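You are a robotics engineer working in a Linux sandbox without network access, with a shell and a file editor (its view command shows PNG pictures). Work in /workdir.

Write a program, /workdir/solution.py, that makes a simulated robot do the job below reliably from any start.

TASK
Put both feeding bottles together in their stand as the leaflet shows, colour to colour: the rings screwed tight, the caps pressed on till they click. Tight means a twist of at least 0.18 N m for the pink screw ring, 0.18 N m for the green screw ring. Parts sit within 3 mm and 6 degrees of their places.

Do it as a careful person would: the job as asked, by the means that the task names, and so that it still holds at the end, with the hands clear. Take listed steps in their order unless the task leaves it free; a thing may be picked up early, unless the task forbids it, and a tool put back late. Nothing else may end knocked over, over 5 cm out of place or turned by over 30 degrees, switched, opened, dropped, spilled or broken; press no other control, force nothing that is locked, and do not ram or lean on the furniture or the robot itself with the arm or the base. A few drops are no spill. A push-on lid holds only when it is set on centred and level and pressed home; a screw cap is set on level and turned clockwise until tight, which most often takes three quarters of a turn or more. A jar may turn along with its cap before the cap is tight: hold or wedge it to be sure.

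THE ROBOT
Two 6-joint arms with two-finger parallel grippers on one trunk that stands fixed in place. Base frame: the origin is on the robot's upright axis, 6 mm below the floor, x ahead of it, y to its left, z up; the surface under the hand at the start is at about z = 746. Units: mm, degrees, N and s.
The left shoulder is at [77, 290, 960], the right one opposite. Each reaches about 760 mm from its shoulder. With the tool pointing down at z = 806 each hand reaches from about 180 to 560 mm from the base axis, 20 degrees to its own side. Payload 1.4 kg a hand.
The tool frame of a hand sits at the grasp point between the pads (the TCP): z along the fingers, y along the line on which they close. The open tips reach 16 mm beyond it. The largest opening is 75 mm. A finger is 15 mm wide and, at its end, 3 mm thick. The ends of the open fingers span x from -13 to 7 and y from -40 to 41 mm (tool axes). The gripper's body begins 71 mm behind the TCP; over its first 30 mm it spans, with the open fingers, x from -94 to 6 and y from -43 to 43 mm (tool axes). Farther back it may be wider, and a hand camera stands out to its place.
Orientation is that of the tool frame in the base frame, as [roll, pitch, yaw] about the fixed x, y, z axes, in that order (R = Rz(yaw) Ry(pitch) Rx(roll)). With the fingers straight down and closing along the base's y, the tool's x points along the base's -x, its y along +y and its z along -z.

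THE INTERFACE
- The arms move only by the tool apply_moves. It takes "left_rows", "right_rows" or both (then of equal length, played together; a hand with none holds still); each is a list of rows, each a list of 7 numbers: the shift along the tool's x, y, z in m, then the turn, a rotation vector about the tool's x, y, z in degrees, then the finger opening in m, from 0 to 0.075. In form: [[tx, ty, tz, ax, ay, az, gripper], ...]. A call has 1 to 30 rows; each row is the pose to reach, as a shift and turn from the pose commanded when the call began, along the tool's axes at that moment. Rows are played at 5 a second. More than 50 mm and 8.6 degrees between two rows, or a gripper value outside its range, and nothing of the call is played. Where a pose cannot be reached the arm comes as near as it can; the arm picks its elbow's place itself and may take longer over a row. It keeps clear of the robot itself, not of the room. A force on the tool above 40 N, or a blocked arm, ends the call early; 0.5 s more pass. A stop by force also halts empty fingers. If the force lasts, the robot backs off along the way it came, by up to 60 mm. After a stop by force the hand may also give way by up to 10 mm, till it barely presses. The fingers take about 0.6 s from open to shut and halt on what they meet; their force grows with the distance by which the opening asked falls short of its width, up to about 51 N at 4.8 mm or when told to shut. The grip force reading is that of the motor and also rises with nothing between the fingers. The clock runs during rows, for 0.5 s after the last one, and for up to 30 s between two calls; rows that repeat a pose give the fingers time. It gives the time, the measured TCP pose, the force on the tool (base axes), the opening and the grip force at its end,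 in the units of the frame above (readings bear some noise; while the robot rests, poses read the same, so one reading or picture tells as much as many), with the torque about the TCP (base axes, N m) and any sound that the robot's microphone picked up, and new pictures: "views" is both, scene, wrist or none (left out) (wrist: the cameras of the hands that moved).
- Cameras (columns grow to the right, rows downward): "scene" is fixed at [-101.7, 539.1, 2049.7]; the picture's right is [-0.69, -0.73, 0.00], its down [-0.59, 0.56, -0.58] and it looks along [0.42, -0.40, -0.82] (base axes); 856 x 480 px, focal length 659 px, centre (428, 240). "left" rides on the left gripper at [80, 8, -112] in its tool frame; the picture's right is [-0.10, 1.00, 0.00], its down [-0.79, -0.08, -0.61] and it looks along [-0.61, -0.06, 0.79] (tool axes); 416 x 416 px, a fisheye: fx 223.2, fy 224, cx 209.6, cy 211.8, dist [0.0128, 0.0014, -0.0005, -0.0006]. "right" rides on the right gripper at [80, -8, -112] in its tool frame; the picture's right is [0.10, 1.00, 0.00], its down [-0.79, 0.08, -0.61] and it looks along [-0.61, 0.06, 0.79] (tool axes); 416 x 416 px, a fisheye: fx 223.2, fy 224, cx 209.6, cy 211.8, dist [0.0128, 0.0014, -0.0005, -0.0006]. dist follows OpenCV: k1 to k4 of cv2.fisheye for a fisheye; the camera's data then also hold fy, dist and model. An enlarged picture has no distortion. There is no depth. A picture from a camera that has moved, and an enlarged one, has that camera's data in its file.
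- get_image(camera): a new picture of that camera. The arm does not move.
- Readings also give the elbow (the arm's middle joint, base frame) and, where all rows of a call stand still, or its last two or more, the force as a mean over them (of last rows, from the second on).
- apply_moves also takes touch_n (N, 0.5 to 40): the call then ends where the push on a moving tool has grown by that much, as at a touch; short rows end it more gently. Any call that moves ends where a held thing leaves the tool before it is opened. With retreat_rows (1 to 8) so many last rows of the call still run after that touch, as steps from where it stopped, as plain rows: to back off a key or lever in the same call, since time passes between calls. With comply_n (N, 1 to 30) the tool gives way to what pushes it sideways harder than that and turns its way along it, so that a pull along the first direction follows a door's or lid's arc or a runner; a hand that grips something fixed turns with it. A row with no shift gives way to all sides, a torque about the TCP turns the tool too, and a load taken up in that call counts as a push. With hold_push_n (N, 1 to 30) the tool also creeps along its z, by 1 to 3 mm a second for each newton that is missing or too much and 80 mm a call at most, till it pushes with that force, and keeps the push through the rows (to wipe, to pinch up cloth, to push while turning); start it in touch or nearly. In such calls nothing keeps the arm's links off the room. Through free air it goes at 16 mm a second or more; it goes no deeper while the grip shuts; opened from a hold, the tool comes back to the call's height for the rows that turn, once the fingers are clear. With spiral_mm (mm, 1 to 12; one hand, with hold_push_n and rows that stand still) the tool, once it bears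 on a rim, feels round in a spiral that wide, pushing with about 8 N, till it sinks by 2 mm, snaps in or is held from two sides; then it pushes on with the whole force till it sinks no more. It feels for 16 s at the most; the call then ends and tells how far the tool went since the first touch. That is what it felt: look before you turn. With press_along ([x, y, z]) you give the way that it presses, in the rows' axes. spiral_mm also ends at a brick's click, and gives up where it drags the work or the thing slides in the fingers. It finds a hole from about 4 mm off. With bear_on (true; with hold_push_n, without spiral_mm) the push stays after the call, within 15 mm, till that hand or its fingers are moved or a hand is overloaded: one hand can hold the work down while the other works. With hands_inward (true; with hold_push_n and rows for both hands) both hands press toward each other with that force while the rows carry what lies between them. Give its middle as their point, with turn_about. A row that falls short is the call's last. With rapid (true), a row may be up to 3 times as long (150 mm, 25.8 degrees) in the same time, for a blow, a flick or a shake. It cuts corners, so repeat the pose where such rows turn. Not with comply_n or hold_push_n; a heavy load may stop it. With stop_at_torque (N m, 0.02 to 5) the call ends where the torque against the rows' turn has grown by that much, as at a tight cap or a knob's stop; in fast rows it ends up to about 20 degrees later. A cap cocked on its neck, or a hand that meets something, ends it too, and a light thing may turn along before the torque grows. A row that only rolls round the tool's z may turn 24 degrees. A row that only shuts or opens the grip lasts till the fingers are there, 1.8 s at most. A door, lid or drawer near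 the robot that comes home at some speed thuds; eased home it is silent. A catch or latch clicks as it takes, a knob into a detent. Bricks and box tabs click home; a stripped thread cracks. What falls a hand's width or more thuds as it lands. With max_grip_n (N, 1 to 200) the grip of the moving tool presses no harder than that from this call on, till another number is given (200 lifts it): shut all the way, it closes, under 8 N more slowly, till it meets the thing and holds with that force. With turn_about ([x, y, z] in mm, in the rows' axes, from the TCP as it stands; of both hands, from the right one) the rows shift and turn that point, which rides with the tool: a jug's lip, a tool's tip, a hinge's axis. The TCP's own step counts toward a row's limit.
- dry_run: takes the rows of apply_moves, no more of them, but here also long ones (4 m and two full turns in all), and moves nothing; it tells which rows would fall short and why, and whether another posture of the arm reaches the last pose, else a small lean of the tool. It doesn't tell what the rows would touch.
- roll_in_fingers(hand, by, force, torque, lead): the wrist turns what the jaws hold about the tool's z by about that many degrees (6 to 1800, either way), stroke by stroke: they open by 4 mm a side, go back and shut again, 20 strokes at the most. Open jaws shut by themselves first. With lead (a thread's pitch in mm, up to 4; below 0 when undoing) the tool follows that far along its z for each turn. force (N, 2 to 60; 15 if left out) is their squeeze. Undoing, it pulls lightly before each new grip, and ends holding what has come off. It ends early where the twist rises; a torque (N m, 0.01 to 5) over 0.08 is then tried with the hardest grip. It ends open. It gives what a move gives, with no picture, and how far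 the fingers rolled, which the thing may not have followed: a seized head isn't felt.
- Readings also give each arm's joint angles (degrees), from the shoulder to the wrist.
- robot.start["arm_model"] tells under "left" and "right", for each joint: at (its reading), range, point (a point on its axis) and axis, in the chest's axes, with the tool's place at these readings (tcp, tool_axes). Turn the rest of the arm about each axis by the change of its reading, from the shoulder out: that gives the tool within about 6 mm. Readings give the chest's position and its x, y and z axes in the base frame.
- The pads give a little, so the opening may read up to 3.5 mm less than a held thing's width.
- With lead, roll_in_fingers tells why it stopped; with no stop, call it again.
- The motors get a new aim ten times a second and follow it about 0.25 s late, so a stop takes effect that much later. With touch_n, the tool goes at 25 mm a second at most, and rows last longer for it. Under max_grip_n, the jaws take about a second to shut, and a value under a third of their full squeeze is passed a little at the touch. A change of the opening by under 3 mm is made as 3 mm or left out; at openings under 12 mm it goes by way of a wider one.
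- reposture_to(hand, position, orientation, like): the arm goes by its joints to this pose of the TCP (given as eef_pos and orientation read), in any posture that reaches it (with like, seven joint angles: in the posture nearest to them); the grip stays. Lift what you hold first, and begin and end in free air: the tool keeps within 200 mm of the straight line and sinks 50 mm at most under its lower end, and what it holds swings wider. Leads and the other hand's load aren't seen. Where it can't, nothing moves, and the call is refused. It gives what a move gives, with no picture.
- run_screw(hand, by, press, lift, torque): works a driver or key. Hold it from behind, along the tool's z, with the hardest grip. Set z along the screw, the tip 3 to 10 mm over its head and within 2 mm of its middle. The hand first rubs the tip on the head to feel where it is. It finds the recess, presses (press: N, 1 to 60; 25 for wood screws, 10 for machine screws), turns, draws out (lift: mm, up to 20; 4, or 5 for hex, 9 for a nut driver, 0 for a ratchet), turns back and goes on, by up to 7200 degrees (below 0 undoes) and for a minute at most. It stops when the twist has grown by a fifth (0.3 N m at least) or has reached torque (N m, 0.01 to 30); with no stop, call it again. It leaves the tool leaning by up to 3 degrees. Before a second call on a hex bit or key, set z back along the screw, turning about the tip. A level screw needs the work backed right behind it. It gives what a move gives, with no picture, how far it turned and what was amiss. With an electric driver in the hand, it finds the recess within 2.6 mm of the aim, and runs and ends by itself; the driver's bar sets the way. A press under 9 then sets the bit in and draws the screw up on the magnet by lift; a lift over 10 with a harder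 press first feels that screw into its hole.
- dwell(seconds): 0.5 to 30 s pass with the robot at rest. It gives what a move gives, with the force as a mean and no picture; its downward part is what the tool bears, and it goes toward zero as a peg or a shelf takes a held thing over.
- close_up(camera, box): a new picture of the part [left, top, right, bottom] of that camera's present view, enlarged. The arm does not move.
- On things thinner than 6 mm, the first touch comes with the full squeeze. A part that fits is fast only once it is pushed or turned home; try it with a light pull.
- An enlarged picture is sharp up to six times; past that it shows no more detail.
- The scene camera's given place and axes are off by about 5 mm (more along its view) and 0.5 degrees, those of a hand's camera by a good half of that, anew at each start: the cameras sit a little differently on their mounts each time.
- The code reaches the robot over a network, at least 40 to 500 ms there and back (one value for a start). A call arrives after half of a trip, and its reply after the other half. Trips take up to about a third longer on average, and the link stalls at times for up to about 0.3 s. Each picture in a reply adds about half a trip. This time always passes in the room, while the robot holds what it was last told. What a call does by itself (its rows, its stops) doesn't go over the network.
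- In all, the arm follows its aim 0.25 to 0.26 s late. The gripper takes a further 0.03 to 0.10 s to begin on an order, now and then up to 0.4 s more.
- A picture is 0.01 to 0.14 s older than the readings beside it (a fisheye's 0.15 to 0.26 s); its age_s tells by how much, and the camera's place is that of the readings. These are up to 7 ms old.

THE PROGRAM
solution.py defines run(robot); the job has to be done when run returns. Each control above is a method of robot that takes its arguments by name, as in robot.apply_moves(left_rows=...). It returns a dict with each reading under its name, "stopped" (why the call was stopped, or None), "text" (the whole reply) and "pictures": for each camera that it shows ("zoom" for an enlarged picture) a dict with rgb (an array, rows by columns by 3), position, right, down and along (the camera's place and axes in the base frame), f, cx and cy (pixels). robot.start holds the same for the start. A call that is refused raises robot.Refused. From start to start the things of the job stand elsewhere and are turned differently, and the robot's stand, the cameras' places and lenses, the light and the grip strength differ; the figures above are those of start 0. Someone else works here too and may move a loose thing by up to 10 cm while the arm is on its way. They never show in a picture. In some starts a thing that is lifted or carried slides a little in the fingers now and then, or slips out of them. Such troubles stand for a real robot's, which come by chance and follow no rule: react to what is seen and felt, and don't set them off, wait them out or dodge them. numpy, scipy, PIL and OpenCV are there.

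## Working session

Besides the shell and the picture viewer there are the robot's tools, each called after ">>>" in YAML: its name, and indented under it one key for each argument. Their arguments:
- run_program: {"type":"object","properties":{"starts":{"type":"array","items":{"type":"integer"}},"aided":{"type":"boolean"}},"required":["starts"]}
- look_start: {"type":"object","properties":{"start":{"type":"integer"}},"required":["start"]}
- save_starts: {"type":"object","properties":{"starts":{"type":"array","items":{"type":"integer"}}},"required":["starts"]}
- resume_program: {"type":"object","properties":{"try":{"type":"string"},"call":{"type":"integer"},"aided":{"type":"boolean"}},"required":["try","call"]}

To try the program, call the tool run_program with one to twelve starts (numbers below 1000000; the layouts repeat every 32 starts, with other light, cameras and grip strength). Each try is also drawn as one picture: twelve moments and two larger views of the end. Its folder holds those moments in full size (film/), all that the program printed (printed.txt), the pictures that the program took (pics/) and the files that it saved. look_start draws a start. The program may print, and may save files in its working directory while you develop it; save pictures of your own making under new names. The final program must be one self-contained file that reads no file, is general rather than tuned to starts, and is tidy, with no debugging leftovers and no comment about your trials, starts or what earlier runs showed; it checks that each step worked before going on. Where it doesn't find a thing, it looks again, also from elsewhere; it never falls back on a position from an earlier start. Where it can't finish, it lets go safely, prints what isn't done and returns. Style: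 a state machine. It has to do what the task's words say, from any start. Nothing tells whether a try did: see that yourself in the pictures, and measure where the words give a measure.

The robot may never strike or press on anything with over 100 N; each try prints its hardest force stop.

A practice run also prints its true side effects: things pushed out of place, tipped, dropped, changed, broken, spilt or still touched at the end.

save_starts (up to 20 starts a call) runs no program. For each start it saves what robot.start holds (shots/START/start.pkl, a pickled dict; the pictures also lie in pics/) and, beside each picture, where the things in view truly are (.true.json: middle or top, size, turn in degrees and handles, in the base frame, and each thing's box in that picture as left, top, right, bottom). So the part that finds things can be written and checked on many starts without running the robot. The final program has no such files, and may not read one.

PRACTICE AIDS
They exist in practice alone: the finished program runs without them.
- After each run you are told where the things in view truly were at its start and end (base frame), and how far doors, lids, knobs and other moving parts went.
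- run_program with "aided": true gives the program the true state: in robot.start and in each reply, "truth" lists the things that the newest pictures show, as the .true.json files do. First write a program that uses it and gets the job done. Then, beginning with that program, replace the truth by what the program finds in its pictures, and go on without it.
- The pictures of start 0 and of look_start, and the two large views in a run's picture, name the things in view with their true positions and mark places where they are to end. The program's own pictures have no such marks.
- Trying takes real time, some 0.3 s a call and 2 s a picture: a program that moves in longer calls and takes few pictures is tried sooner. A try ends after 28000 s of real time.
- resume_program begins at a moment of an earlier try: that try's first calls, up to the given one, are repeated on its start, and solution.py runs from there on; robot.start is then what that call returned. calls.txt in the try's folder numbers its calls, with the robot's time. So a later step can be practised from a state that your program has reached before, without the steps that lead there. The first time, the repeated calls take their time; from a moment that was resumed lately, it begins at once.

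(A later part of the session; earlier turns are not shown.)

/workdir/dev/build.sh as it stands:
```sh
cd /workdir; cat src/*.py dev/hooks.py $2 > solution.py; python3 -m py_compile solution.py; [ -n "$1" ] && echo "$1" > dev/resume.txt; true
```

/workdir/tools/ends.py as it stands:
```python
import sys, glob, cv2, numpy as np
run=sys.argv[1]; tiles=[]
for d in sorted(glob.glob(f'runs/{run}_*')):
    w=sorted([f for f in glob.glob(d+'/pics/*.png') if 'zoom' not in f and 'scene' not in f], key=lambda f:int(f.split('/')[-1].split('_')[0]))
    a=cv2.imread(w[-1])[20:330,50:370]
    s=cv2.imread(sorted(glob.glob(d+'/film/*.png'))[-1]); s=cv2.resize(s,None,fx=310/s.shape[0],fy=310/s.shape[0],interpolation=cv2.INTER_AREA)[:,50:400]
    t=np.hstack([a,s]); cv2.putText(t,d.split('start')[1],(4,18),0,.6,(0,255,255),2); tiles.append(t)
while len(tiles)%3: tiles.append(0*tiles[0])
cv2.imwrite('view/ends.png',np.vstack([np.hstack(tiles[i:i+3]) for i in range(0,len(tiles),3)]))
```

>>> run_program:
  starts: [1101,1102,1103,1104,1105,1106,1107,1108,1109,1114,1122,1152]

```text
start 1101: the program ran to its end; ended at 989 s after 447 calls; force stops 0; side effects: none; picture: runs/072_start1101/film.png
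truly, at the start (base frame, mm): beech bottle stand middle [343.0, 109.0, 756.0], turned 92.0 degrees; pink feeding bottle middle [652.0, -206.0, 801.0], turned 85.0 degrees; blue vent tube middle [268.0, 306.0, 750.0], turned 125.0 degrees; amber teat middle [331.0, -140.0, 758.0], turned 50.0 degrees; green feeding bottle middle [499.0, 103.0, 801.0], turned 48.0 degrees; blue vent tube middle [397.0, 351.0, 750.0], turned 8.0 degrees; amber teat middle [586.0, 379.0, 758.0], turned -163.0 degrees; pink screw ring middle [429.0, 183.0, 750.0], turned 94.0 degrees; pink teat cap middle [530.0, -202.0, 763.0], turned 76.0 degrees; green screw ring middle [442.0, -200.0, 750.0], turned -93.0 degrees; green teat cap middle [488.0, -17.0, 763.0], turned 140.0 degrees; white draining block middle [472.0, 447.0, 756.0], turned -84.0 degrees
truly, at the end (base frame, mm): beech bottle stand middle [341.0, 110.0, 756.0], turned 92.0 degrees; pink feeding bottle middle [342.0, 57.0, 809.0], turned 18.0 degrees; blue vent tube middle [338.0, 162.0, 830.0], turned -107.0 degrees; green feeding bottle middle [338.0, 162.0, 809.0], turned -59.0 degrees; blue vent tube middle [342.0, 58.0, 830.0], turned -39.0 degrees; pink screw ring middle [342.0, 57.0, 872.0], turned 150.0 degrees; pink teat cap middle [342.0, 57.0, 901.0], turned 119.0 degrees; green screw ring middle [338.0, 162.0, 872.0], turned 36.0 degrees; green teat cap middle [338.0, 162.0, 901.0], turned 142.0 degrees; white draining block middle [472.0, 447.0, 756.0], turned -84.0 degrees
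Both bottles are put together in their stand.

start 1102: the program ran to its end; ended at 1115 s after 572 calls; force stops 0; side effects: none; picture: runs/072_start1102/film.png
truly, at the start (base frame, mm): beech bottle stand middle [526.0, 43.0, 758.0], turned 97.0 degrees; pink feeding bottle middle [414.0, -90.0, 803.0], turned 101.0 degrees; blue vent tube middle [533.0, 369.0, 753.0], turned -170.0 degrees; amber teat middle [462.0, -242.0, 760.0], turned -120.0 degrees; green feeding bottle middle [279.0, 85.0, 803.0], turned 77.0 degrees; blue vent tube middle [523.0, 233.0, 753.0], turned -30.0 degrees; amber teat middle [419.0, 222.0, 760.0], turned -43.0 degrees; pink screw ring middle [397.0, 73.0, 752.0], turned 141.0 degrees; pink teat cap middle [607.0, -342.0, 765.0], turned 79.0 degrees; green screw ring middle [643.0, -139.0, 752.0], turned 126.0 degrees; green teat cap middle [421.0, -358.0, 765.0], turned -156.0 degrees; white draining block middle [453.0, 374.0, 758.0], turned -78.0 degrees; leaflet middle [764.0, 89.0, 873.0], turned -78.0 degrees
truly, at the end (base frame, mm): beech bottle stand middle [526.0, 42.0, 758.0], turned 97.0 degrees; pink feeding bottle middle [533.0, -9.0, 811.0], turned -66.0 degrees; blue vent tube middle [519.0, 95.0, 832.0], turned -27.0 degrees; amber teat middle [532.0, -9.0, 900.0], turned -161.0 degrees; green feeding bottle middle [519.0, 95.0, 811.0], turned 51.0 degrees; blue vent tube middle [532.0, -9.0, 832.0], turned -17.0 degrees; amber teat middle [519.0, 96.0, 900.0], turned 155.0 degrees; pink screw ring middle [533.0, -9.0, 874.0], turned -132.0 degrees; pink teat cap middle [533.0, -9.0, 903.0], turned 138.0 degrees; green screw ring middle [519.0, 95.0, 874.0], turned -147.0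 degrees; green teat cap middle [519.0, 95.0, 903.0], turned -58.0 degrees; white draining block middle [453.0, 374.0, 758.0], turned -78.0 degrees
check: the blue tube does not sit in its place
Both bottles are put together in their stand.

start 1103: the program ran to its end; ended at 1100 s after 524 calls; force stops 0; side effects: none; picture: runs/072_start1103/film.png
truly, at the start (base frame, mm): beech bottle stand middle [489.0, -45.0, 764.0], turned -83.0 degrees; pink feeding bottle middle [657.0, -212.0, 809.0], turned 75.0 degrees; blue vent tube middle [449.0, 237.0, 758.0], turned -159.0 degrees; amber teat middle [390.0, -58.0, 766.0], turned -175.0 degrees; green feeding bottle middle [626.0, 150.0, 809.0], turned 8.0 degrees; blue vent tube middle [423.0, 133.0, 758.0], turned -95.0 degrees; amber teat middle [586.0, 58.0, 766.0], turned -77.0 degrees; pink screw ring middle [331.0, 272.0, 757.0], turned 145.0 degrees; pink teat cap middle [571.0, -314.0, 771.0], turned 85.0 degrees; green screw ring middle [502.0, -231.0, 757.0], turned -64.0 degrees; green teat cap middle [616.0, -66.0, 771.0], turned 132.0 degrees; white draining block middle [558.0, 265.0, 764.0], turned -86.0 degrees
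truly, at the end (base frame, mm): beech bottle stand middle [488.0, -46.0, 764.0], turned -84.0 degrees; pink feeding bottle middle [483.0, 7.0, 817.0], turned 47.0 degrees; blue vent tube middle [482.0, 7.0, 838.0], turned -15.0 degrees; green feeding bottle middle [494.0, -97.0, 817.0], turned -123.0 degrees; blue vent tube middle [494.0, -97.0, 838.0], turned 91.0 degrees; pink screw ring middle [483.0, 6.0, 879.0], turned -179.0 degrees; pink teat cap middle [483.0, 6.0, 909.0], turned 121.0 degrees; green screw ring middle [494.0, -97.0, 879.0], turned 36.0 degrees; green teat cap middle [494.0, -97.0, 909.0], turned 108.0 degrees
Both bottles are put together in their stand.

start 1104: the program ran to its end; ended at 933 s after 505 calls; force stops 0; side effects: none; picture: runs/072_start1104/film.png
truly, at the start (base frame, mm): beech bottle stand middle [405.0, 27.0, 758.0], turned -134.0 degrees; pink feeding bottle middle [440.0, -265.0, 803.0], turned 43.0 degrees; blue vent tube middle [452.0, 416.0, 753.0], turned -16.0 degrees; amber teat middle [525.0, -361.0, 760.0], turned -15.0 degrees; green feeding bottle middle [461.0, 229.0, 803.0], turned -179.0 degrees; blue vent tube middle [594.0, -89.0, 753.0], turned -80.0 degrees; amber teat middle [431.0, 300.0, 760.0], turned 81.0 degrees; pink screw ring middle [646.0, 198.0, 752.0], turned -176.0 degrees; pink teat cap middle [321.0, -280.0, 765.0], turned -162.0 degrees; green screw ring middle [318.0, -159.0, 752.0], turned -50.0 degrees; green teat cap middle [555.0, -214.0, 765.0], turned -146.0 degrees; white draining block middle [581.0, 289.0, 758.0], turned -95.0 degrees
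truly, at the end (base frame, mm): beech bottle stand middle [402.0, 29.0, 758.0], turned -135.0 degrees; pink feeding bottle middle [438.0, 65.0, 811.0], turned -134.0 degrees; blue vent tube middle [438.0, 66.0, 832.0], turned 164.0 degrees; green feeding bottle middle [365.0, -9.0, 811.0], turned -56.0 degrees; blue vent tube middle [366.0, -9.0, 832.0], turned -9.0 degrees; pink screw ring middle [438.0, 65.0, 874.0], turned -148.0 degrees; pink teat cap middle [438.0, 65.0, 904.0], turned -168.0 degrees; green screw ring middle [365.0, -9.0, 874.0], turned -44.0 degrees; green teat cap middle [365.0, -9.0, 904.0], turned -111.0 degrees
Both bottles are put together in their stand.

start 1105: the program ran to its end; ended at 1146 s after 653 calls; force stops 0; side effects: none; picture: runs/072_start1105/film.png
truly, at the start (base frame, mm): beech bottle stand middle [440.0, 94.0, 750.0], turned 15.0 degrees; pink feeding bottle middle [431.0, -45.0, 795.0], turned -162.0 degrees; blue vent tube middle [469.0, 410.0, 745.0], turned 56.0 degrees; amber teat middle [638.0, -267.0, 752.0], turned 144.0 degrees; green feeding bottle middle [416.0, 202.0, 795.0], turned 158.0 degrees; blue vent tube middle [264.0, 231.0, 745.0], turned 99.0 degrees; amber teat middle [197.0, 133.0, 752.0], turned -49.0 degrees; pink screw ring middle [300.0, 326.0, 744.0], turned -38.0 degrees; pink teat cap middle [409.0, -295.0, 757.0], turned -30.0 degrees; green screw ring middle [291.0, 63.0, 744.0], turned 14.0 degrees; green teat cap middle [557.0, -123.0, 757.0], turned -85.0 degrees; white draining block middle [381.0, 386.0, 750.0], turned -75.0 degrees
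truly, at the end (base frame, mm): beech bottle stand middle [438.0, 94.0, 750.0], turned 14.0 degrees; pink feeding bottle middle [387.0, 82.0, 803.0], turned 134.0 degrees; blue vent tube middle [386.0, 81.0, 824.0], turned 91.0 degrees; amber teat middle [387.0, 81.0, 892.0], turned 93.0 degrees; green feeding bottle middle [489.0, 106.0, 803.0], turned 44.0 degrees; blue vent tube middle [489.0, 106.0, 824.0], turned -71.0 degrees; amber teat middle [489.0, 106.0, 892.0], turned -87.0 degrees; pink screw ring middle [387.0, 82.0, 866.0], turned -48.0 degrees; pink teat cap middle [387.0, 82.0, 896.0], turned 85.0 degrees; green screw ring middle [489.0, 106.0, 866.0], turned 66.0 degrees; green teat cap middle [489.0, 106.0, 896.0], turned -71.0 degrees; white draining block middle [381.0, 386.0, 750.0], turned -75.0 degrees
pick: the left arm fell short
pick: the left arm fell short
pick: the left arm fell short
pick: the left arm fell short
pick: the left arm fell short
Both bottles are put together in their stand.

start 1106: the program ran to its end; ended at 1109 s after 586 calls; force stops 0; side effects: none; picture: runs/072_start1106/film.png
truly, at the start (base frame, mm): beech bottle stand middle [524.0, 95.0, 762.0], turned 44.0 degrees; pink feeding bottle middle [613.0, -185.0, 807.0], turned 34.0 degrees; blue vent tube middle [378.0, 377.0, 756.0], turned 8.0 degrees; amber teat middle [456.0, -78.0, 764.0], turned 102.0 degrees; green feeding bottle middle [546.0, 254.0, 807.0], turned -92.0 degrees; blue vent tube middle [479.0, 451.0, 756.0], turned 113.0 degrees; amber teat middle [351.0, 135.0, 764.0], turned -31.0 degrees; pink screw ring middle [515.0, 337.0, 756.0], turned 37.0 degrees; pink teat cap middle [487.0, -197.0, 769.0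], turned -106.0 degrees; green screw ring middle [508.0, -278.0, 756.0], turned 147.0 degrees; green teat cap middle [639.0, -69.0, 769.0], turned 85.0 degrees; white draining block middle [604.0, 381.0, 762.0], turned -89.0 degrees
truly, at the end (base frame, mm): beech bottle stand middle [524.0, 96.0, 762.0], turned 44.0 degrees; pink feeding bottle middle [485.0, 59.0, 815.0], turned -32.0 degrees; blue vent tube middle [561.0, 132.0, 836.0], turned -46.0 degrees; green feeding bottle middle [561.0, 132.0, 815.0], turned 180.0 degrees; blue vent tube middle [485.0, 60.0, 836.0], turned -12.0 degrees; amber teat middle [561.0, 132.0, 904.0], turned 180.0 degrees; pink screw ring middle [485.0, 59.0, 878.0], turned 99.0 degrees; pink teat cap middle [485.0, 59.0, 908.0], turned -19.0 degrees; green screw ring middle [561.0, 132.0, 878.0], turned 157.0 degrees; green teat cap middle [561.0, 132.0, 908.0], turned 162.0 degrees; white draining block middle [604.0, 381.0, 762.0], turned -89.0 degrees
Both bottles are put together in their stand.

start 1107: the program ran to its end; ended at 1342 s after 604 calls; force stops 0; side effects: none; picture: runs/072_start1107/film.png
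truly, at the start (base frame, mm): beech bottle stand middle [548.0, -111.0, 764.0], turned 114.0 degrees; pink feeding bottle middle [629.0, 123.0, 809.0], turned -160.0 degrees; blue vent tube middle [639.0, 332.0, 758.0], turned -99.0 degrees; amber teat middle [519.0, -319.0, 766.0], turned 129.0 degrees; green feeding bottle middle [439.0, 39.0, 809.0], turned 8.0 degrees; blue vent tube middle [427.0, 196.0, 758.0], turned 177.0 degrees; amber teat middle [343.0, 148.0, 766.0], turned 96.0 degrees; pink screw ring middle [406.0, 333.0, 757.0], turned 121.0 degrees; pink teat cap middle [532.0, -426.0, 771.0], turned 72.0 degrees; green screw ring middle [407.0, -326.0, 757.0], turned -179.0 degrees; green teat cap middle [664.0, -326.0, 771.0], turned -120.0 degrees; white draining block middle [510.0, 309.0, 764.0], turned -82.0 degrees
truly, at the end (base frame, mm): beech bottle stand middle [548.0, -111.0, 764.0], turned 114.0 degrees; pink feeding bottle middle [570.0, -158.0, 817.0], turned 97.0 degrees; blue vent tube middle [569.0, -158.0, 838.0], turned -4.0 degrees; amber teat middle [528.0, -64.0, 905.0], turned 51.0 degrees; green feeding bottle middle [527.0, -64.0, 817.0], turned -153.0 degrees; blue vent tube middle [528.0, -64.0, 838.0], turned -106.0 degrees; amber teat middle [569.0, -158.0, 905.0], turned -70.0 degrees; pink screw ring middle [570.0, -158.0, 879.0], turned 113.0 degrees; pink teat cap middle [570.0, -158.0, 909.0], turned 75.0 degrees; green screw ring middle [527.0, -64.0, 879.0], turned -177.0 degrees; green teat cap middle [527.0, -64.0, 909.0], turned -107.0 degrees; white draining block middle [510.0, 309.0, 764.0], turned -82.0 degrees
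lift: stopped in row 6 (left hand): the held thing left the tool; the commanded pose is now the measured one
Both bottles are put together in their stand.

start 1108: the program ran to its end; ended at 955 s after 534 calls; force stops 0; side effects: none; picture: runs/072_start1108/film.png
truly, at the start (base frame, mm): beech bottle stand middle [433.0, -161.0, 749.0], turned -15.0 degrees; pink feeding bottle middle [513.0, -490.0, 794.0], turned -156.0 degrees; blue vent tube middle [523.0, 5.0, 743.0], turned 53.0 degrees; green feeding bottle middle [449.0, 222.0, 794.0], turned 125.0 degrees; blue vent tube middle [692.0, 267.0, 743.0], turned 57.0 degrees; amber teat middle [403.0, 147.0, 751.0], turned -4.0 degrees; pink screw ring middle [489.0, 93.0, 742.0], turned 43.0 degrees; pink teat cap middle [548.0, -306.0, 756.0], turned -144.0 degrees; green screw ring middle [353.0, -290.0, 742.0], turned -147.0 degrees; green teat cap middle [611.0, -107.0, 756.0], turned -75.0 degrees; white draining block middle [593.0, 201.0, 749.0], turned -93.0 degrees
truly, at the end (base frame, mm): beech bottle stand middle [432.0, -161.0, 749.0], turned -14.0 degrees; pink feeding bottle middle [381.0, -148.0, 802.0], turned 137.0 degrees; blue vent tube middle [381.0, -148.0, 823.0], turned -81.0 degrees; amber teat middle [381.0, -148.0, 890.0], turned -129.0 degrees; green feeding bottle middle [482.0, -174.0, 802.0], turned -25.0 degrees; blue vent tube middle [483.0, -173.0, 823.0], turned -127.0 degrees; pink screw ring middle [381.0, -148.0, 864.0], turned 120.0 degrees; pink teat cap middle [381.0, -148.0, 894.0], turned -109.0 degrees; green screw ring middle [482.0, -174.0, 864.0], turned 176.0 degrees; green teat cap middle [482.0, -174.0, 894.0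], turned -36.0 degrees
Both bottles are put together in their stand.

start 1109: the program ran to its end; ended at 1204 s after 560 calls; force stops 0; side effects: none; picture: runs/072_start1109/film.png
truly, at the start (base frame, mm): beech bottle stand middle [362.0, 121.0, 757.0], turned -81.0 degrees; pink feeding bottle middle [271.0, -34.0, 802.0], turned -79.0 degrees; blue vent tube middle [499.0, 465.0, 752.0], turned 53.0 degrees; amber teat middle [172.0, 118.0, 759.0], turned -90.0 degrees; green feeding bottle middle [489.0, 46.0, 802.0], turned 23.0 degrees; blue vent tube middle [386.0, 328.0, 752.0], turned 16.0 degrees; amber teat middle [343.0, 593.0, 759.0], turned 153.0 degrees; pink screw ring middle [259.0, 330.0, 751.0], turned 134.0 degrees; pink teat cap middle [492.0, -42.0, 764.0], turned -72.0 degrees; green screw ring middle [228.0, 158.0, 751.0], turned 105.0 degrees; green teat cap middle [587.0, -98.0, 764.0], turned -84.0 degrees; white draining block middle [341.0, 436.0, 757.0], turned -75.0 degrees; leaflet middle [654.0, 192.0, 872.0], turned -79.0 degrees
truly, at the end (base frame, mm): beech bottle stand middle [360.0, 122.0, 757.0], turned -81.0 degrees; pink feeding bottle middle [353.0, 173.0, 810.0], turned -175.0 degrees; blue vent tube middle [352.0, 173.0, 831.0], turned -54.0 degrees; green feeding bottle middle [368.0, 71.0, 810.0], turned -14.0 degrees; blue vent tube middle [368.0, 71.0, 831.0], turned 63.0 degrees; pink screw ring middle [353.0, 173.0, 873.0], turned 101.0 degrees; pink teat cap middle [353.0, 173.0, 903.0], turned -113.0 degrees; green screw ring middle [368.0, 71.0, 873.0], turned -78.0 degrees; green teat cap middle [368.0, 71.0, 903.0], turned -55.0 degrees; white draining block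 middle [341.0, 437.0, 757.0], turned -75.0 degrees
carry: there is no free way for the left arm
lift: stopped in row 5 (left hand): the held thing left the tool; the commanded pose is now the measured one
Both bottles are put together in their stand.

start 1114: the program ran to its end; ended at 1177 s after 627 calls; force stops 0; side effects: none; picture: runs/072_start1114/film.png
truly, at the start (base frame, mm): beech bottle stand middle [490.0, 292.0, 764.0], turned 78.0 degrees; pink feeding bottle middle [479.0, -13.0, 809.0], turned 23.0 degrees; blue vent tube middle [600.0, -61.0, 758.0], turned -63.0 degrees; amber teat middle [403.0, -108.0, 766.0], turned -157.0 degrees; green feeding bottle middle [477.0, 83.0, 809.0], turned 112.0 degrees; blue vent tube middle [774.0, 170.0, 758.0], turned 165.0 degrees; amber teat middle [333.0, -60.0, 766.0], turned 16.0 degrees; pink screw ring middle [391.0, 116.0, 758.0], turned -86.0 degrees; pink teat cap middle [464.0, -397.0, 771.0], turned 3.0 degrees; green screw ring middle [576.0, -297.0, 758.0], turned -152.0 degrees; green teat cap middle [388.0, -189.0, 771.0], turned -139.0 degrees
truly, at the end (base frame, mm): beech bottle stand middle [490.0, 292.0, 764.0], turned 77.0 degrees; pink feeding bottle middle [478.0, 241.0, 817.0], turned 43.0 degrees; blue vent tube middle [503.0, 343.0, 838.0], turned -130.0 degrees; green feeding bottle middle [503.0, 343.0, 817.0], turned -1.0 degrees; blue vent tube middle [478.0, 241.0, 838.0], turned 154.0 degrees; pink screw ring middle [478.0, 241.0, 879.0], turned 129.0 degrees; pink teat cap middle [478.0, 241.0, 909.0], turned 86.0 degrees; green screw ring middle [503.0, 343.0, 879.0], turned -61.0 degrees; green teat cap middle [503.0, 343.0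, 909.0], turned -92.0 degrees
Both bottles are put together in their stand.

start 1122: the program ran to its end; ended at 1272 s after 662 calls; force stops 0; side effects: none; picture: runs/072_start1122/film.png
truly, at the start (base frame, mm): beech bottle stand middle [533.0, 84.0, 764.0], turned 7.0 degrees; pink feeding bottle middle [290.0, -87.0, 809.0], turned -93.0 degrees; blue vent tube middle [464.0, 324.0, 758.0], turned -56.0 degrees; amber teat middle [563.0, -138.0, 766.0], turned -97.0 degrees; green feeding bottle middle [627.0, -66.0, 809.0], turned 18.0 degrees; blue vent tube middle [740.0, 268.0, 758.0], turned -157.0 degrees; amber teat middle [467.0, 217.0, 766.0], turned -91.0 degrees; pink screw ring middle [381.0, -30.0, 758.0], turned 95.0 degrees; pink teat cap middle [478.0, -96.0, 771.0], turned 175.0 degrees; green screw ring middle [324.0, -386.0, 758.0], turned 86.0 degrees; green teat cap middle [492.0, -274.0, 771.0], turned 73.0 degrees; white draining block middle [610.0, 223.0, 764.0], turned -102.0 degrees
truly, at the end (base frame, mm): beech bottle stand middle [532.0, 86.0, 764.0], turned 5.0 degrees; pink feeding bottle middle [480.0, 80.0, 817.0], turned -142.0 degrees; blue vent tube middle [582.0, 90.0, 838.0], turned -133.0 degrees; amber teat middle [582.0, 90.0, 906.0], turned 81.0 degrees; green feeding bottle middle [583.0, 90.0, 817.0], turned -165.0 degrees; blue vent tube middle [480.0, 80.0, 838.0], turned -76.0 degrees; amber teat middle [481.0, 80.0, 906.0], turned 134.0 degrees; pink screw ring middle [480.0, 80.0, 880.0], turned 162.0 degrees; pink teat cap middle [480.0, 80.0, 909.0], turned -168.0 degrees; green screw ring middle [583.0, 90.0, 880.0], turned 108.0 degrees; green teat cap middle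 [583.0, 90.0, 909.0], turned 168.0 degrees
Both bottles are put together in their stand.

start 1152: the program ran to its end; ended at 1211 s after 612 calls; force stops 0; side effects: none; picture: runs/072_start1152/film.png
truly, at the start (base frame, mm): beech bottle stand middle [494.0, -19.0, 753.0], turned -14.0 degrees; pink feeding bottle middle [630.0, -409.0, 798.0], turned -101.0 degrees; blue vent tube middle [459.0, 196.0, 747.0], turned -9.0 degrees; amber teat middle [435.0, -333.0, 755.0], turned 52.0 degrees; green feeding bottle middle [482.0, 308.0, 798.0], turned -80.0 degrees; blue vent tube middle [796.0, 297.0, 747.0], turned -18.0 degrees; amber teat middle [640.0, -29.0, 755.0], turned -127.0 degrees; pink screw ring middle [617.0, 103.0, 746.0], turned -167.0 degrees; pink teat cap middle [339.0, -196.0, 760.0], turned -123.0 degrees; green screw ring middle [324.0, -398.0, 746.0], turned 0.0 degrees; green teat cap middle [490.0, -210.0, 760.0], turned 109.0 degrees; white draining block middle [620.0, 244.0, 753.0], turned -98.0 degrees
truly, at the end (base frame, mm): beech bottle stand middle [493.0, -18.0, 753.0], turned -15.0 degrees; pink feeding bottle middle [442.0, -4.0, 806.0], turned 162.0 degrees; blue vent tube middle [543.0, -31.0, 827.0], turned -103.0 degrees; amber teat middle [543.0, -31.0, 895.0], turned -54.0 degrees; green feeding bottle middle [544.0, -31.0, 806.0], turned 111.0 degrees; blue vent tube middle [442.0, -4.0, 827.0], turned -100.0 degrees; amber teat middle [442.0, -4.0, 895.0], turned 150.0 degrees; pink screw ring middle [442.0, -4.0, 868.0], turned -129.0 degrees; pink teat cap middle [442.0, -4.0, 898.0], turned -97.0 degrees; green screw ring middle [544.0, -31.0, 868.0], turned 90.0 degrees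; green teat cap middle [544.0, -31.0, 898.0], turned 174.0 degrees
lift: stopped in row 7 (left hand): the held thing left the tool; the commanded pose is now the measured one
Both bottles are put together in their stand.
```

```bash
cd /workdir && cmp solution.py dev/final_072.py && cmp solution.py runs/072_start1152/solution.py && echo same && python3 tools/ends.py 072 && ls -la view/ends.png
```

```text
same
-rw-r--r-- 1 agent agent 3571961 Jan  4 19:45 view/ends.png
```

View /workdir/view/ends.png

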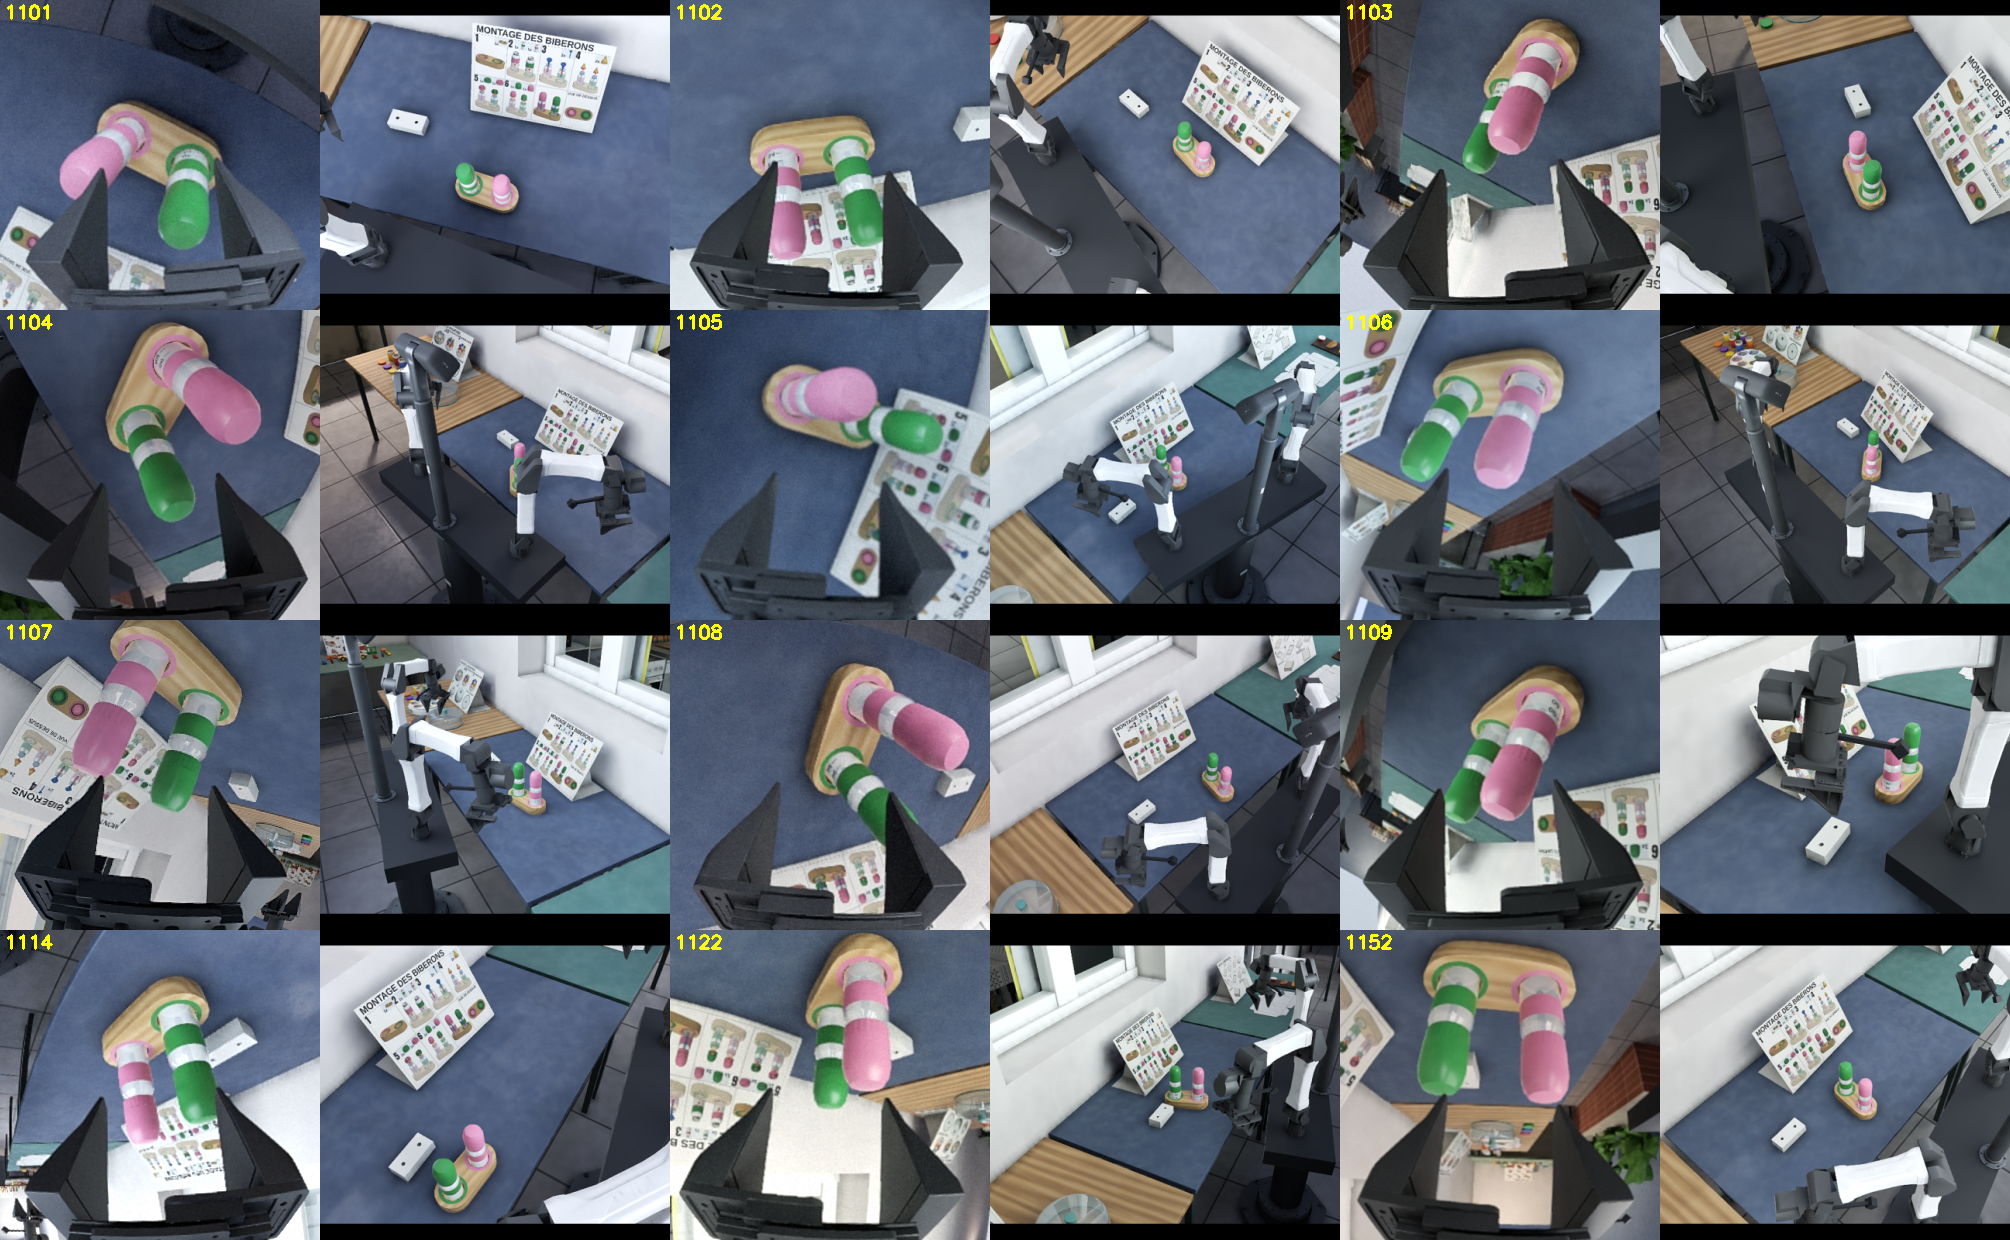

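```bash
cd /workdir && ls runs/072_start1105; grep -n -i "short\|reach" runs/072_start1105/calls.txt | cut -c1-330 | head -20; head -3 runs/072_start1105/calls.txt | cut -c1-250; cat src/50_arm.py
```

```text
calls.txt
film
film.png
pics
printed.txt
solution.py
1 4.8 s apply_moves
2 7.8 s apply_moves
3 12.4 s apply_moves
# ---------------------------------------------------------------- moving an arm

class Trouble(Exception):
    """A step did not work as planned."""


class Arm(ArmModel):
    """Moves a soft arm with friction: each joint is commanded ahead of where it is to be."""
    # How far each joint trails its command (degrees): by dry friction, and by friction and droop per N m of weight.
    DRY_FRICTION = np.array([0.43, 0.37, 0.6, 1.17, 0.98, 0.82])
    LOAD_FRICTION = np.array([0, 0.128, 0.066, 0.15, 0.6, 0])
    DROOP = np.array([0, 0.026, 0.04, 0.2, 0.2, 0])
    STIFFNESS = np.radians([80, 80, 80, 10, 10, 10])
    SWEEP = np.array([7.0, 7.0, 6.0, 4.5, 4.0, 3.5])
    ERROR_WEIGHTS = np.array([1, 1, 0.45, 0.5, 0.5, 0.3])
    STICTION = np.array([[0.08, 0.35, 0.1, 0.3, 0.08, 0.05], [0.07, 0.05, -0.15, 0, 0.1, 0.05]])

    def __init__(self, name, body):
        super().__init__(name)
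        self.body = body
        self.stiction = self.STICTION.copy()
        self.read(body.robot.start)
        self.command, self.gap, self.in_step = self.readings, WIDE_OPEN, True
        self.width, self.way_out = 0.0, None

    def read(self, reply):
        joints = reply[f"{self.name}_joint angles"]
        readings = np.array([-self.side * joints[0], joints[1], joints[3] - 90, joints[4] - 90,
                             self.side * (joints[5] - 90), self.side * joints[6]])
        rotation = Rotation.from_euler("xyz", reply[f"{self.name}_orientation"], degrees=True).as_matrix()
        miss = step_between(self.shoulder @ tool_frame(readings), pose(rotation, reply[f"{self.name}_eef_pos"]))
        slopes = jacobian(readings)
        readings = readings + np.linalg.solve(slopes.T @ slopes + 2 * np.eye(6), slopes.T @ miss)
        self.ways = np.clip(self.ways + (readings - self.readings) / 0.12, -1, 1)
        self.readings, self.torques, self.reply = readings, weight_torques(readings), reply
        self.opening = reply[f"{self.name}_grip_width"]
        self.wrench = np.r_[reply[f"{self.name}_wrist_force"], reply[f"{self.name}_torque"]]
        self.nudge(0)

    def play(self, commands, rest=1, **options):
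        """Plays joint commands as rows, in as many calls as it takes."""
        steps = []
        for start, end in itertools.pairwise([self.command, *np.clip(commands, LOWEST, HIGHEST)]):
            step = step_between(tool_frame(start), tool_frame(end))
            steps.extend(np.linspace(start, end, int(max(norm(step[:3]) / 45, norm(step[3:]) / 8)) + 2)[1:])
        steps += steps[-1:] * rest
        while steps:
            moves = inverse(tool_frame(self.command)) @ tool_frame(np.array(steps[:30]))
            rows = [np.r_[move[:3, 3] / 1000, turn_of(move), self.gap / 1000].tolist() for move in moves]
            rows = list(itertools.takewhile(lambda row: norm(row[3:6]) < 165, rows))
            reply = self.body.call("apply_moves", **{f"{self.name}_rows": rows}, **options)
            self.command, steps = steps[len(rows) - 1], steps[len(rows):]
            if reply["stopped"]:
                for arm in self.body.arms:
                    arm.command = arm.readings
                raise Trouble(reply["stopped"])
            if "out of reach" in reply["text"]:
                self.command, self.in_step = self.readings, False
                raise Trouble(f"the {self.name} arm fell short")

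    def get_in_step(self):
        """Makes the commanded pose known again after rows that fell short."""
        if not self.in_step:
            try:
                self.body.call("reposture_to", hand=self.name, position=self.reply[f"{self.name}_eef_pos"],
                               orientation=self.reply[f"{self.name}_orientation"],
                               like=self.reply[f"{self.name}_joint angles"])
            except Trouble:
                return
            self.command, self.in_step = self.readings, True

    def lag(self, readings):
        """How far ahead each joint has to be commanded to bear its weight, and how much more to get it moving."""
        torques = weight_torques(readings)
        return -self.DROOP * torques, self.DRY_FRICTION + self.LOAD_FRICTION * abs(torques)

    def follow(self, path, push=0.0, **options):
        """Goes through true joint angles, one set a row, while the tool pushes down with that force."""
        ways, commands = np.zeros(6), []
        for start, end in itertools.pairwise([self.readings] + [self.readings_for(angles) for angles in path]):
            ways += np.minimum(abs(end - start) / 0.1, 1) * (np.sign(end - start) - ways)
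            droop, friction = self.lag(end)
            pushing = joint_torques(end + self.errors[self.OFFSETS], np.r_[-push * Z, 0, 0, 0]) / self.STIFFNESS
            commands.append(end + droop + ways * friction + pushing)
        self.play(commands, **options)

    def travel(self, waypoints, pace=30):
        """Goes by way of sets of true joint angles, gently at both ends."""
        points, self.stiction = np.array([self.angles, *waypoints]), (self.stiction + self.STICTION) / 2
        lengths = np.r_[0, np.cumsum(norm(np.diff(points, axis=0) * self.SWEEP, axis=1))]
        count = int(lengths[-1] / pace) + 3
        gone = np.cumsum(np.minimum(np.minimum(np.arange(count), np.arange(count)[::-1]) + 0.7, 3))
        self.follow(np.array([np.interp(gone / gone[-1] * lengths[-1], lengths, joint)
                              for joint in points.T]).T, rest=2)

    def line(self, *targets, pace=12):
        """Takes the tool straight from pose to pose, by about pace mm a row."""
        path = []
        for start, end in itertools.pairwise([self.tool, *targets]):
            step = step_between(start, end)
            count = int(max(norm(step[:3]) / pace, norm(step[3:]) / 4)) + 2
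            path += [nudged(start, step * share) for share in np.linspace(0, 1, count)[1:]]
        self.follow(self.angles_for(np.array(path)), rest=2)

    def settle(self, target, tolerance=1.0, point=np.zeros(3), tries=10):
        """Jogs the joints that help most till the tool, judged at a point in its frame, is at the target."""
        goal, joints, misses = self.angles_for(target), np.arange(6), []
        for _ in range(tries):
            slopes = self.ERROR_WEIGHTS[:, None] * (lever(self.tool[:3, :3] @ point) @ jacobian(self.angles))
            error, effects = slopes @ (goal - self.angles), (slopes ** 2).sum(axis=0)
            misses.append(norm(error))
            if misses[-1] < tolerance or (len(misses) > 4 and np.ptp(misses[-4:]) < 0.1 * misses[-1]):
                return
            jogs, before, (droop, friction) = [], self.readings, self.lag(self.readings)
            for chosen in list(itertools.product((0, 1), repeat=6))[1:]:
                used = slopes * chosen
                jog = np.linalg.solve(used.T @ used + np.diag(0.02 * effects), used.T @ error)
                jogs.append((norm(used @ jog - error) ** 2
                             + effects * chosen @ (0.02 * jog ** 2 + (0.05 * friction) ** 2), jog))
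            jog = min(jogs, key=lambda option: option[0])[1]
            ways, rising = np.sign(jog), np.int32(jog > 0)
            calm = before + droop + jog + 0.3 * ways * friction
            peak = before + droop + jog + ways * (friction + self.stiction[rising, joints])
            self.play([calm, peak, peak, calm], rest=0)
            learnt = self.stiction[rising, joints] + 0.7 * ways * (jog - self.readings + before)
            self.stiction[rising, joints] = np.clip(learnt, -0.7 * friction, friction)
            tolerance *= 1.06

    def relax(self):
        """Stops pushing on whatever the tool touches."""
        for _ in range(3):
            droop, friction = self.lag(self.readings)
            if np.any(abs(self.command - self.readings - droop) > 0.7 * friction):
                self.play(np.linspace(self.command, self.readings + droop, 3)[1:], rest=0)

    def shut(self, force):
        self.gap = 0.0
        self.play([self.command], max_grip_n=force)
        self.width = self.opening

    def holds(self):
        """Whether the fingers are still about as far apart as when they shut on something."""
        return self.gap == 0 and self.opening > max(0.5 * self.width, 3)

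    def take(self, thing):
        """Makes a thing the load; the pads have centred it and brought its axis into their plane."""
        hold = inverse(self.tool) @ thing.pose
        axis = unit(hold[:3, 2] * [1, 0, 1])
        origin = apply(about(PAD, swing(hold[:3, 2], axis)), hold[:3, 3])
        self.load, self.hold = thing, pose(np.c_[np.cross(Y, axis), Y, axis], origin * [1, 0, 1])
        thing.become(HELD)
        self.nudge(0)

    def open(self, gap):
        self.relax()
        self.gap, self.load = gap, None
        self.play([self.command], rest=0)

    def back_out(self):
        """Goes back the way it came to something."""
        way_out, self.way_out = self.way_out, None
        if way_out is not None:
            self.line(way_out)


class Body:
    """The robot with its two arms."""

    def __init__(self, robot):
        self.robot = robot
        self.arms = [Arm(name, self) for name in SIDES]
        self.sounds = []

    def call(self, control, **arguments):
        try:
            reply = getattr(self.robot, control)(**arguments)
        except self.robot.Refused as refusal:
            raise Trouble(f"{control} was refused: {refusal}") from refusal
        if "left_eef_pos" in reply:
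            for arm in self.arms:
                arm.read(reply)
        self.sounds += [line for line in reply["text"].splitlines() if line.startswith("heard")]
        return reply
```

```bash
cd /workdir && cat src/40_kinematics.py; grep -l "fell short" runs/06[0-9]_*/printed.txt runs/07*/printed.txt runs/05[5-9]_*/printed.txt 2>/dev/null | while read f; do echo $f $(grep -c "fell short" $f); done
```

```text
# ---------------------------------------------------------------- the build of an arm

SIDES = {"left": 1, "right": -1}
JOINT_AXES = np.array([Z, Y, Y, Y, X, Z])
JOINT_PLACES = shift(np.array([(0, 0, 0), (20, 0, 0), (0, 0, 264), (245, 0, 60), (0, 0, -74), (0, 0, 0)]))
TOOL = spin(Y, 180) @ shift((44, 0, 166.3))
LOWEST = np.array([-140, -84, -71, -172, -85, -116])
HIGHEST = np.array([140, 115, 82, -4, 85, 116])
LEAST_BEND = 9.2
LINK_MASSES = ((1, 1.4, (0, 0, 132)), (2, 1.0, (122, 0, 30)), (3, 0.45, (0, 0, 0)),
               (4, 0.4, (0, 0, 0)), (5, 0.8, (-9, 0, -56)))
WIDE_OPEN, FINGERTIP = 75.0, 16
PAD = np.array([-1.0, 0, 7])
SHELF = box((-90, 165), (-440, 440), (790, 858))

# Balls (x, y, z, radius) that fill a finger from its inner face, the rest of the hand, and links of the arm.
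FINGER_BALLS = np.array([(x, r, z, r + slack) for x, z, r, slack in (
    (-4, 14, 2, 0), (5, 10.5, 2, 0), (-10, 8, 2, 0), (-2, 5, 2.5, 0), (4.5, 2, 2.5, 0), (-16, -1, 3, 0), (-6, -3, 3, 0),
    (3.5, -8, 3.5, 0), (-24, -10, 3.5, 0), (-11, -12, 4, 0), (2, -19, 5, 1), (-34, -22, 6, 1), (-17, -23, 6, 1),
    (0, -32, 8, 1), (-48, -34, 9, 1), (-24, -36, 9, 1), (-4, -50, 12, 2), (-28, -52, 12, 2), (-50, -52, 12, 2),
    (-68, -49, 12, 2), (-85, -54, 12, 2))])
ON_FINGERS = 2 * len(FINGER_BALLS)  # so many of the balls of a hand, which come first, are those of its fingers
CAMERA_CORNERS = apply(spin(Y, -37.6), box(*[(-11, 11)] * 3).corners)
CAMERA_BALLS = np.vstack([[0, 0, 0, 15], np.c_[CAMERA_CORNERS, np.full(8, 5)]]) + [85, 8, -119, 0]
HAND_BALLS = np.vstack([
    [(x, y, -81, 24) for x in (-12, -44, -76) for y in (-26, 0, 26)],
    [(x, y, z, 11) for x in (1, -86) for y in (-39, 39) for z in (-68, -93)],
    [(-44, 0, z, 35) for z in (-115, -145, -175)],
    [(x, 4, -116, 10) for x in (0, 20, 40, 60)],
    CAMERA_BALLS])
LINK_BALLS = {1: np.array([(0, 0, z, 52) for z in (0, 66, 132, 198, 264)]),
              2: np.array([(x, 0, 60, 46) for x in (0, 50, 100, 150, 200, 245)]),
              3: np.array([(30, 0, -35, 40), (46, 0, -88, 38)])}


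def link_frames(angles):
    """The frames after each joint, from the shoulder, for one set of joint angles or many."""
    turns = (place @ spin(axis, angle)
             for place, axis, angle in zip(JOINT_PLACES, JOINT_AXES, np.moveaxis(angles, -1, 0)))
    return list(itertools.accumulate(turns, np.matmul))


def tool_frame(angles):
    return link_frames(angles)[-1] @ TOOL


def joint_angles(tools):
    """The joint angles for tool poses. Toward a pose beyond its reach, the arm is stretched as far as it may."""
    wrist = tools @ inverse(TOOL)
    bearing = heading(wrist[..., :3, 3])
    wrist = spin(Z, -bearing) @ wrist
    pitch = np.arctan2(wrist[..., 0, 2], wrist[..., 2, 2])
    out, up = wrist[..., 0, 3] - 20 + 74 * np.sin(pitch), wrist[..., 2, 3] + 74 * np.cos(pitch)
    upper, fore = 264, np.hypot(245, 60)
    bend = np.arccos(np.clip((out ** 2 + up ** 2 - upper ** 2 - fore ** 2) / (2 * upper * fore),
                             -1, np.cos(np.radians(LEAST_BEND))))
    shoulder = np.arctan2(out, up) - np.arctan2(fore * np.sin(bend), upper + fore * np.cos(bend))
    elbow = bend - np.arctan2(245, 60)
    lean, roll = np.arcsin(np.clip(-wrist[..., 1, 2], -1, 1)), np.arctan2(wrist[..., 1, 0], wrist[..., 1, 1])
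    return np.degrees(np.stack([np.radians(bearing), shoulder, elbow, pitch - shoulder - elbow, lean, roll], axis=-1))


def jacobian(angles):
    """The step of the tool for one degree of each joint."""
    frames = np.array(link_frames(angles))
    axes = np.einsum("jab,jb->ja", frames[:, :3, :3], JOINT_AXES)
    return np.c_[np.radians(np.cross(axes, (frames[-1] @ TOOL)[:3, 3] - frames[:, :3, 3])), axes].T


def joint_torques(angles, wrench):
    """The joint torques (N m) with which the tool exerts a force and a torque."""
    return jacobian(angles).T @ np.r_[np.degrees(wrench[:3]) / 1000, wrench[3:]]


def weight_torques(angles):
    """The torque of the arm's own weight on each joint (N m)."""
    frames = np.array(link_frames(angles))
    axes = np.einsum("jab,jb->ja", frames[:, :3, :3], JOINT_AXES)
    return sum((np.arange(6) <= link) * np.cross(axes, apply(frames[link], place) - frames[:, :3, 3])[:, 2]
               * -0.00981 * mass for link, mass, place in LINK_MASSES)


def hand_balls(side, opening):
    finger = FINGER_BALLS + [0, opening / 2, 0, 0]
    return np.vstack([finger, finger * [1, -1, 1, 1], HAND_BALLS * [1, side, 1, 1]])


class ArmModel:
    """Where an arm and its camera truly are. Its errors are learnt from the pictures."""
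    OFFSETS, SAG, PLAY, MOUNT, BASE = (slice(6 * i, 6 * i + 6) for i in range(5))
    BACKLASH = np.array([0.15, 0.08, 0.01, 0.05, 0.11, 0.08])
    PLAY_SIZE = np.array([0.06, 0.07, 0.07, 0.14, 0.14, 0.12])
    # In this posture the readings give the tool's true position, whatever the joints' errors are.
    ZEROED = np.array([-3.3, 29.5, -22.1, -7.4, 0, -1.7])

    def __init__(self, name):
        self.name, self.side = name, SIDES[name]
        self.shoulder = shift((60, 300 * self.side, 960))
        self.zeroed = self.ZEROED * [self.side, 1, 1, 1, 1, self.side]
        self.zeroed_torques = weight_torques(self.zeroed)
        self.errors = np.r_[0, 0, -0.6, 1.5, 0, 0, 0, 0.05, 0.12, 0.55, 1.0, 0, np.zeros(12),
                            -0.6, 0.5 * self.side, 0.2, 0.2 * self.side, 0.15 * self.side - 0.65, 0]
        self.readings, self.torques, self.ways = self.zeroed, self.zeroed_torques, np.zeros(6)
        self.opening = WIDE_OPEN
        self.dazzled = False  # whether its camera is so bright that pale colours burn out
        self.load, self.hold = None, np.eye(4)
        self.nudge(0)

    def first_doubt(self):
        doubt = doubt_of((0.5, 0.6, 0.8, 3.5, 1.8, 2.5), (0, 0.03, 0.1, 0.25, 0.45, 0), self.PLAY_SIZE,
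                         (2.2, 2.2, 2.2, 0.25, 0.25, 0.25), (0.8, 0.8, 1.0, 0.15, 0.15, 0))
        view = np.array([-0.61, 0, 0.79, 0, 0, 0])
        doubt[self.MOUNT, self.MOUNT] += 25 * np.outer(view, view)
        return doubt

    def _true(self, errors):
        """The true frame of the shoulder, and the true joint angles, with these errors."""
        base = nudged(self.shoulder, errors[self.BASE] * [0, 0, 0, 1, 1, 1])
        zeroed = self.zeroed + errors[self.OFFSETS] + errors[self.SAG] * self.zeroed_torques
        base[:3, 3] += (errors[self.BASE][:3]
                        + (self.shoulder @ tool_frame(self.zeroed) - base @ tool_frame(zeroed))[:3, 3])
        return base, (self.readings + errors[self.OFFSETS] + errors[self.SAG] * self.torques + errors[self.PLAY]
                      - self.BACKLASH * self.ways)

    def nudge(self, step):
        self.errors = self.errors + step
        self.base, self.angles = self._true(self.errors)
        self.tool = self.base @ tool_frame(self.angles)
        if self.load:
            self.load.move(self.tool @ self.hold)

    def camera(self, mount, change=0):
        """The true pose of a camera that is said to sit at mount on the tool."""
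        base, angles = self._true(self.errors + change)
        return base @ tool_frame(angles) @ nudged(mount, (self.errors + change)[self.MOUNT])

    def camera_slopes(self, mount):
        """The step of the camera for each of the errors."""
        camera = self.camera(mount)
        return np.array([step_between(camera, self.camera(mount, change))
                         for change in 0.01 * np.eye(len(self.errors))]).T / 0.01

    def angles_for(self, tools):
        return joint_angles(inverse(self.base) @ tools)

    def readings_for(self, angles):
        readings = angles - self.errors[self.OFFSETS] - self.errors[self.PLAY] + self.BACKLASH * self.ways
        return readings - self.errors[self.SAG] * weight_torques(readings)

    def leeway(self, angles):
        """How far each joint is from its limits, both truly and as it is read."""
        offsets = self.errors[self.OFFSETS]
        return np.minimum(angles - np.maximum(offsets, 0) - LOWEST, HIGHEST - angles + np.minimum(offsets, 0))

    def balls(self, angles, opening):
        """Centres and radii of balls that fill the arm."""
        frames = link_frames(angles)
        groups = ([(frames[-1] @ TOOL, hand_balls(self.side, opening))]
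                  + [(frames[i], balls) for i, balls in LINK_BALLS.items()])
        return (np.concatenate([apply(self.base @ frame, balls[:, :3]) for frame, balls in groups], axis=-2),
                np.concatenate([balls[:, 3] for _, balls in groups]))

    @staticmethod
    def own_gap(centres, radii):
        """The room between the camera and the long links of its arm, given the arm's balls."""
        count = len(hand_balls(1, 0))
        camera, links = count - len(CAMERA_BALLS), slice(count, -len(LINK_BALLS[3]))
        return (norm(centres[:, links] - centres[:, [camera]], axis=2) - radii[links]).min(axis=1) - 35


runs/061_start1083/printed.txt 1
runs/071_start1088/printed.txt 1
runs/072_start1105/printed.txt 5
```

```bash
cd /workdir && bash dev/build.sh ''
```

```text
(no output)
```

>>> run_program:
  starts: [1105]

```text
start 1105: the program ran to its end; ended at 1278 s after 763 calls; force stops 0; side effects: none; picture: runs/073_start1105/film.png
truly, at the start (base frame, mm): beech bottle stand middle [440.0, 94.0, 750.0], turned 15.0 degrees; pink feeding bottle middle [431.0, -45.0, 795.0], turned -162.0 degrees; blue vent tube middle [469.0, 410.0, 745.0], turned 56.0 degrees; amber teat middle [638.0, -267.0, 752.0], turned 144.0 degrees; green feeding bottle middle [416.0, 202.0, 795.0], turned 158.0 degrees; blue vent tube middle [264.0, 231.0, 745.0], turned 99.0 degrees; amber teat middle [197.0, 133.0, 752.0], turned -49.0 degrees; pink screw ring middle [300.0, 326.0, 744.0], turned -38.0 degrees; pink teat cap middle [409.0, -295.0, 757.0], turned -30.0 degrees; green screw ring middle [291.0, 63.0, 744.0], turned 14.0 degrees; green teat cap middle [557.0, -123.0, 757.0], turned -85.0 degrees; white draining block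 middle [381.0, 386.0, 750.0], turned -75.0 degrees
truly, at the end (base frame, mm): beech bottle stand middle [439.0, 93.0, 750.0], turned 14.0 degrees; pink feeding bottle middle [389.0, 81.0, 803.0], turned 119.0 degrees; green feeding bottle middle [489.0, 106.0, 803.0], turned 54.0 degrees; blue vent tube middle [489.0, 106.0, 824.0], turned -62.0 degrees; pink screw ring middle [389.0, 81.0, 866.0], turned -62.0 degrees; pink teat cap middle [389.0, 81.0, 896.0], turned 75.0 degrees; green screw ring middle [489.0, 106.0, 866.0], turned -140.0 degrees; green teat cap middle [489.0, 106.0, 896.0], turned -70.0 degrees; white draining block middle [381.0, 386.0, 750.0], turned -75.0 degrees
174 pick: the left arm fell short
179 pick: the left arm fell short
184 pick: the left arm fell short
189 pick: the left arm fell short
194 pick: the left arm fell short
271 lower: the amber teat does not go down into its place
335 lower: the amber teat does not go down into its place
401 lower: the amber teat does not go down into its place
763 Both bottles are put together in their stand.
```

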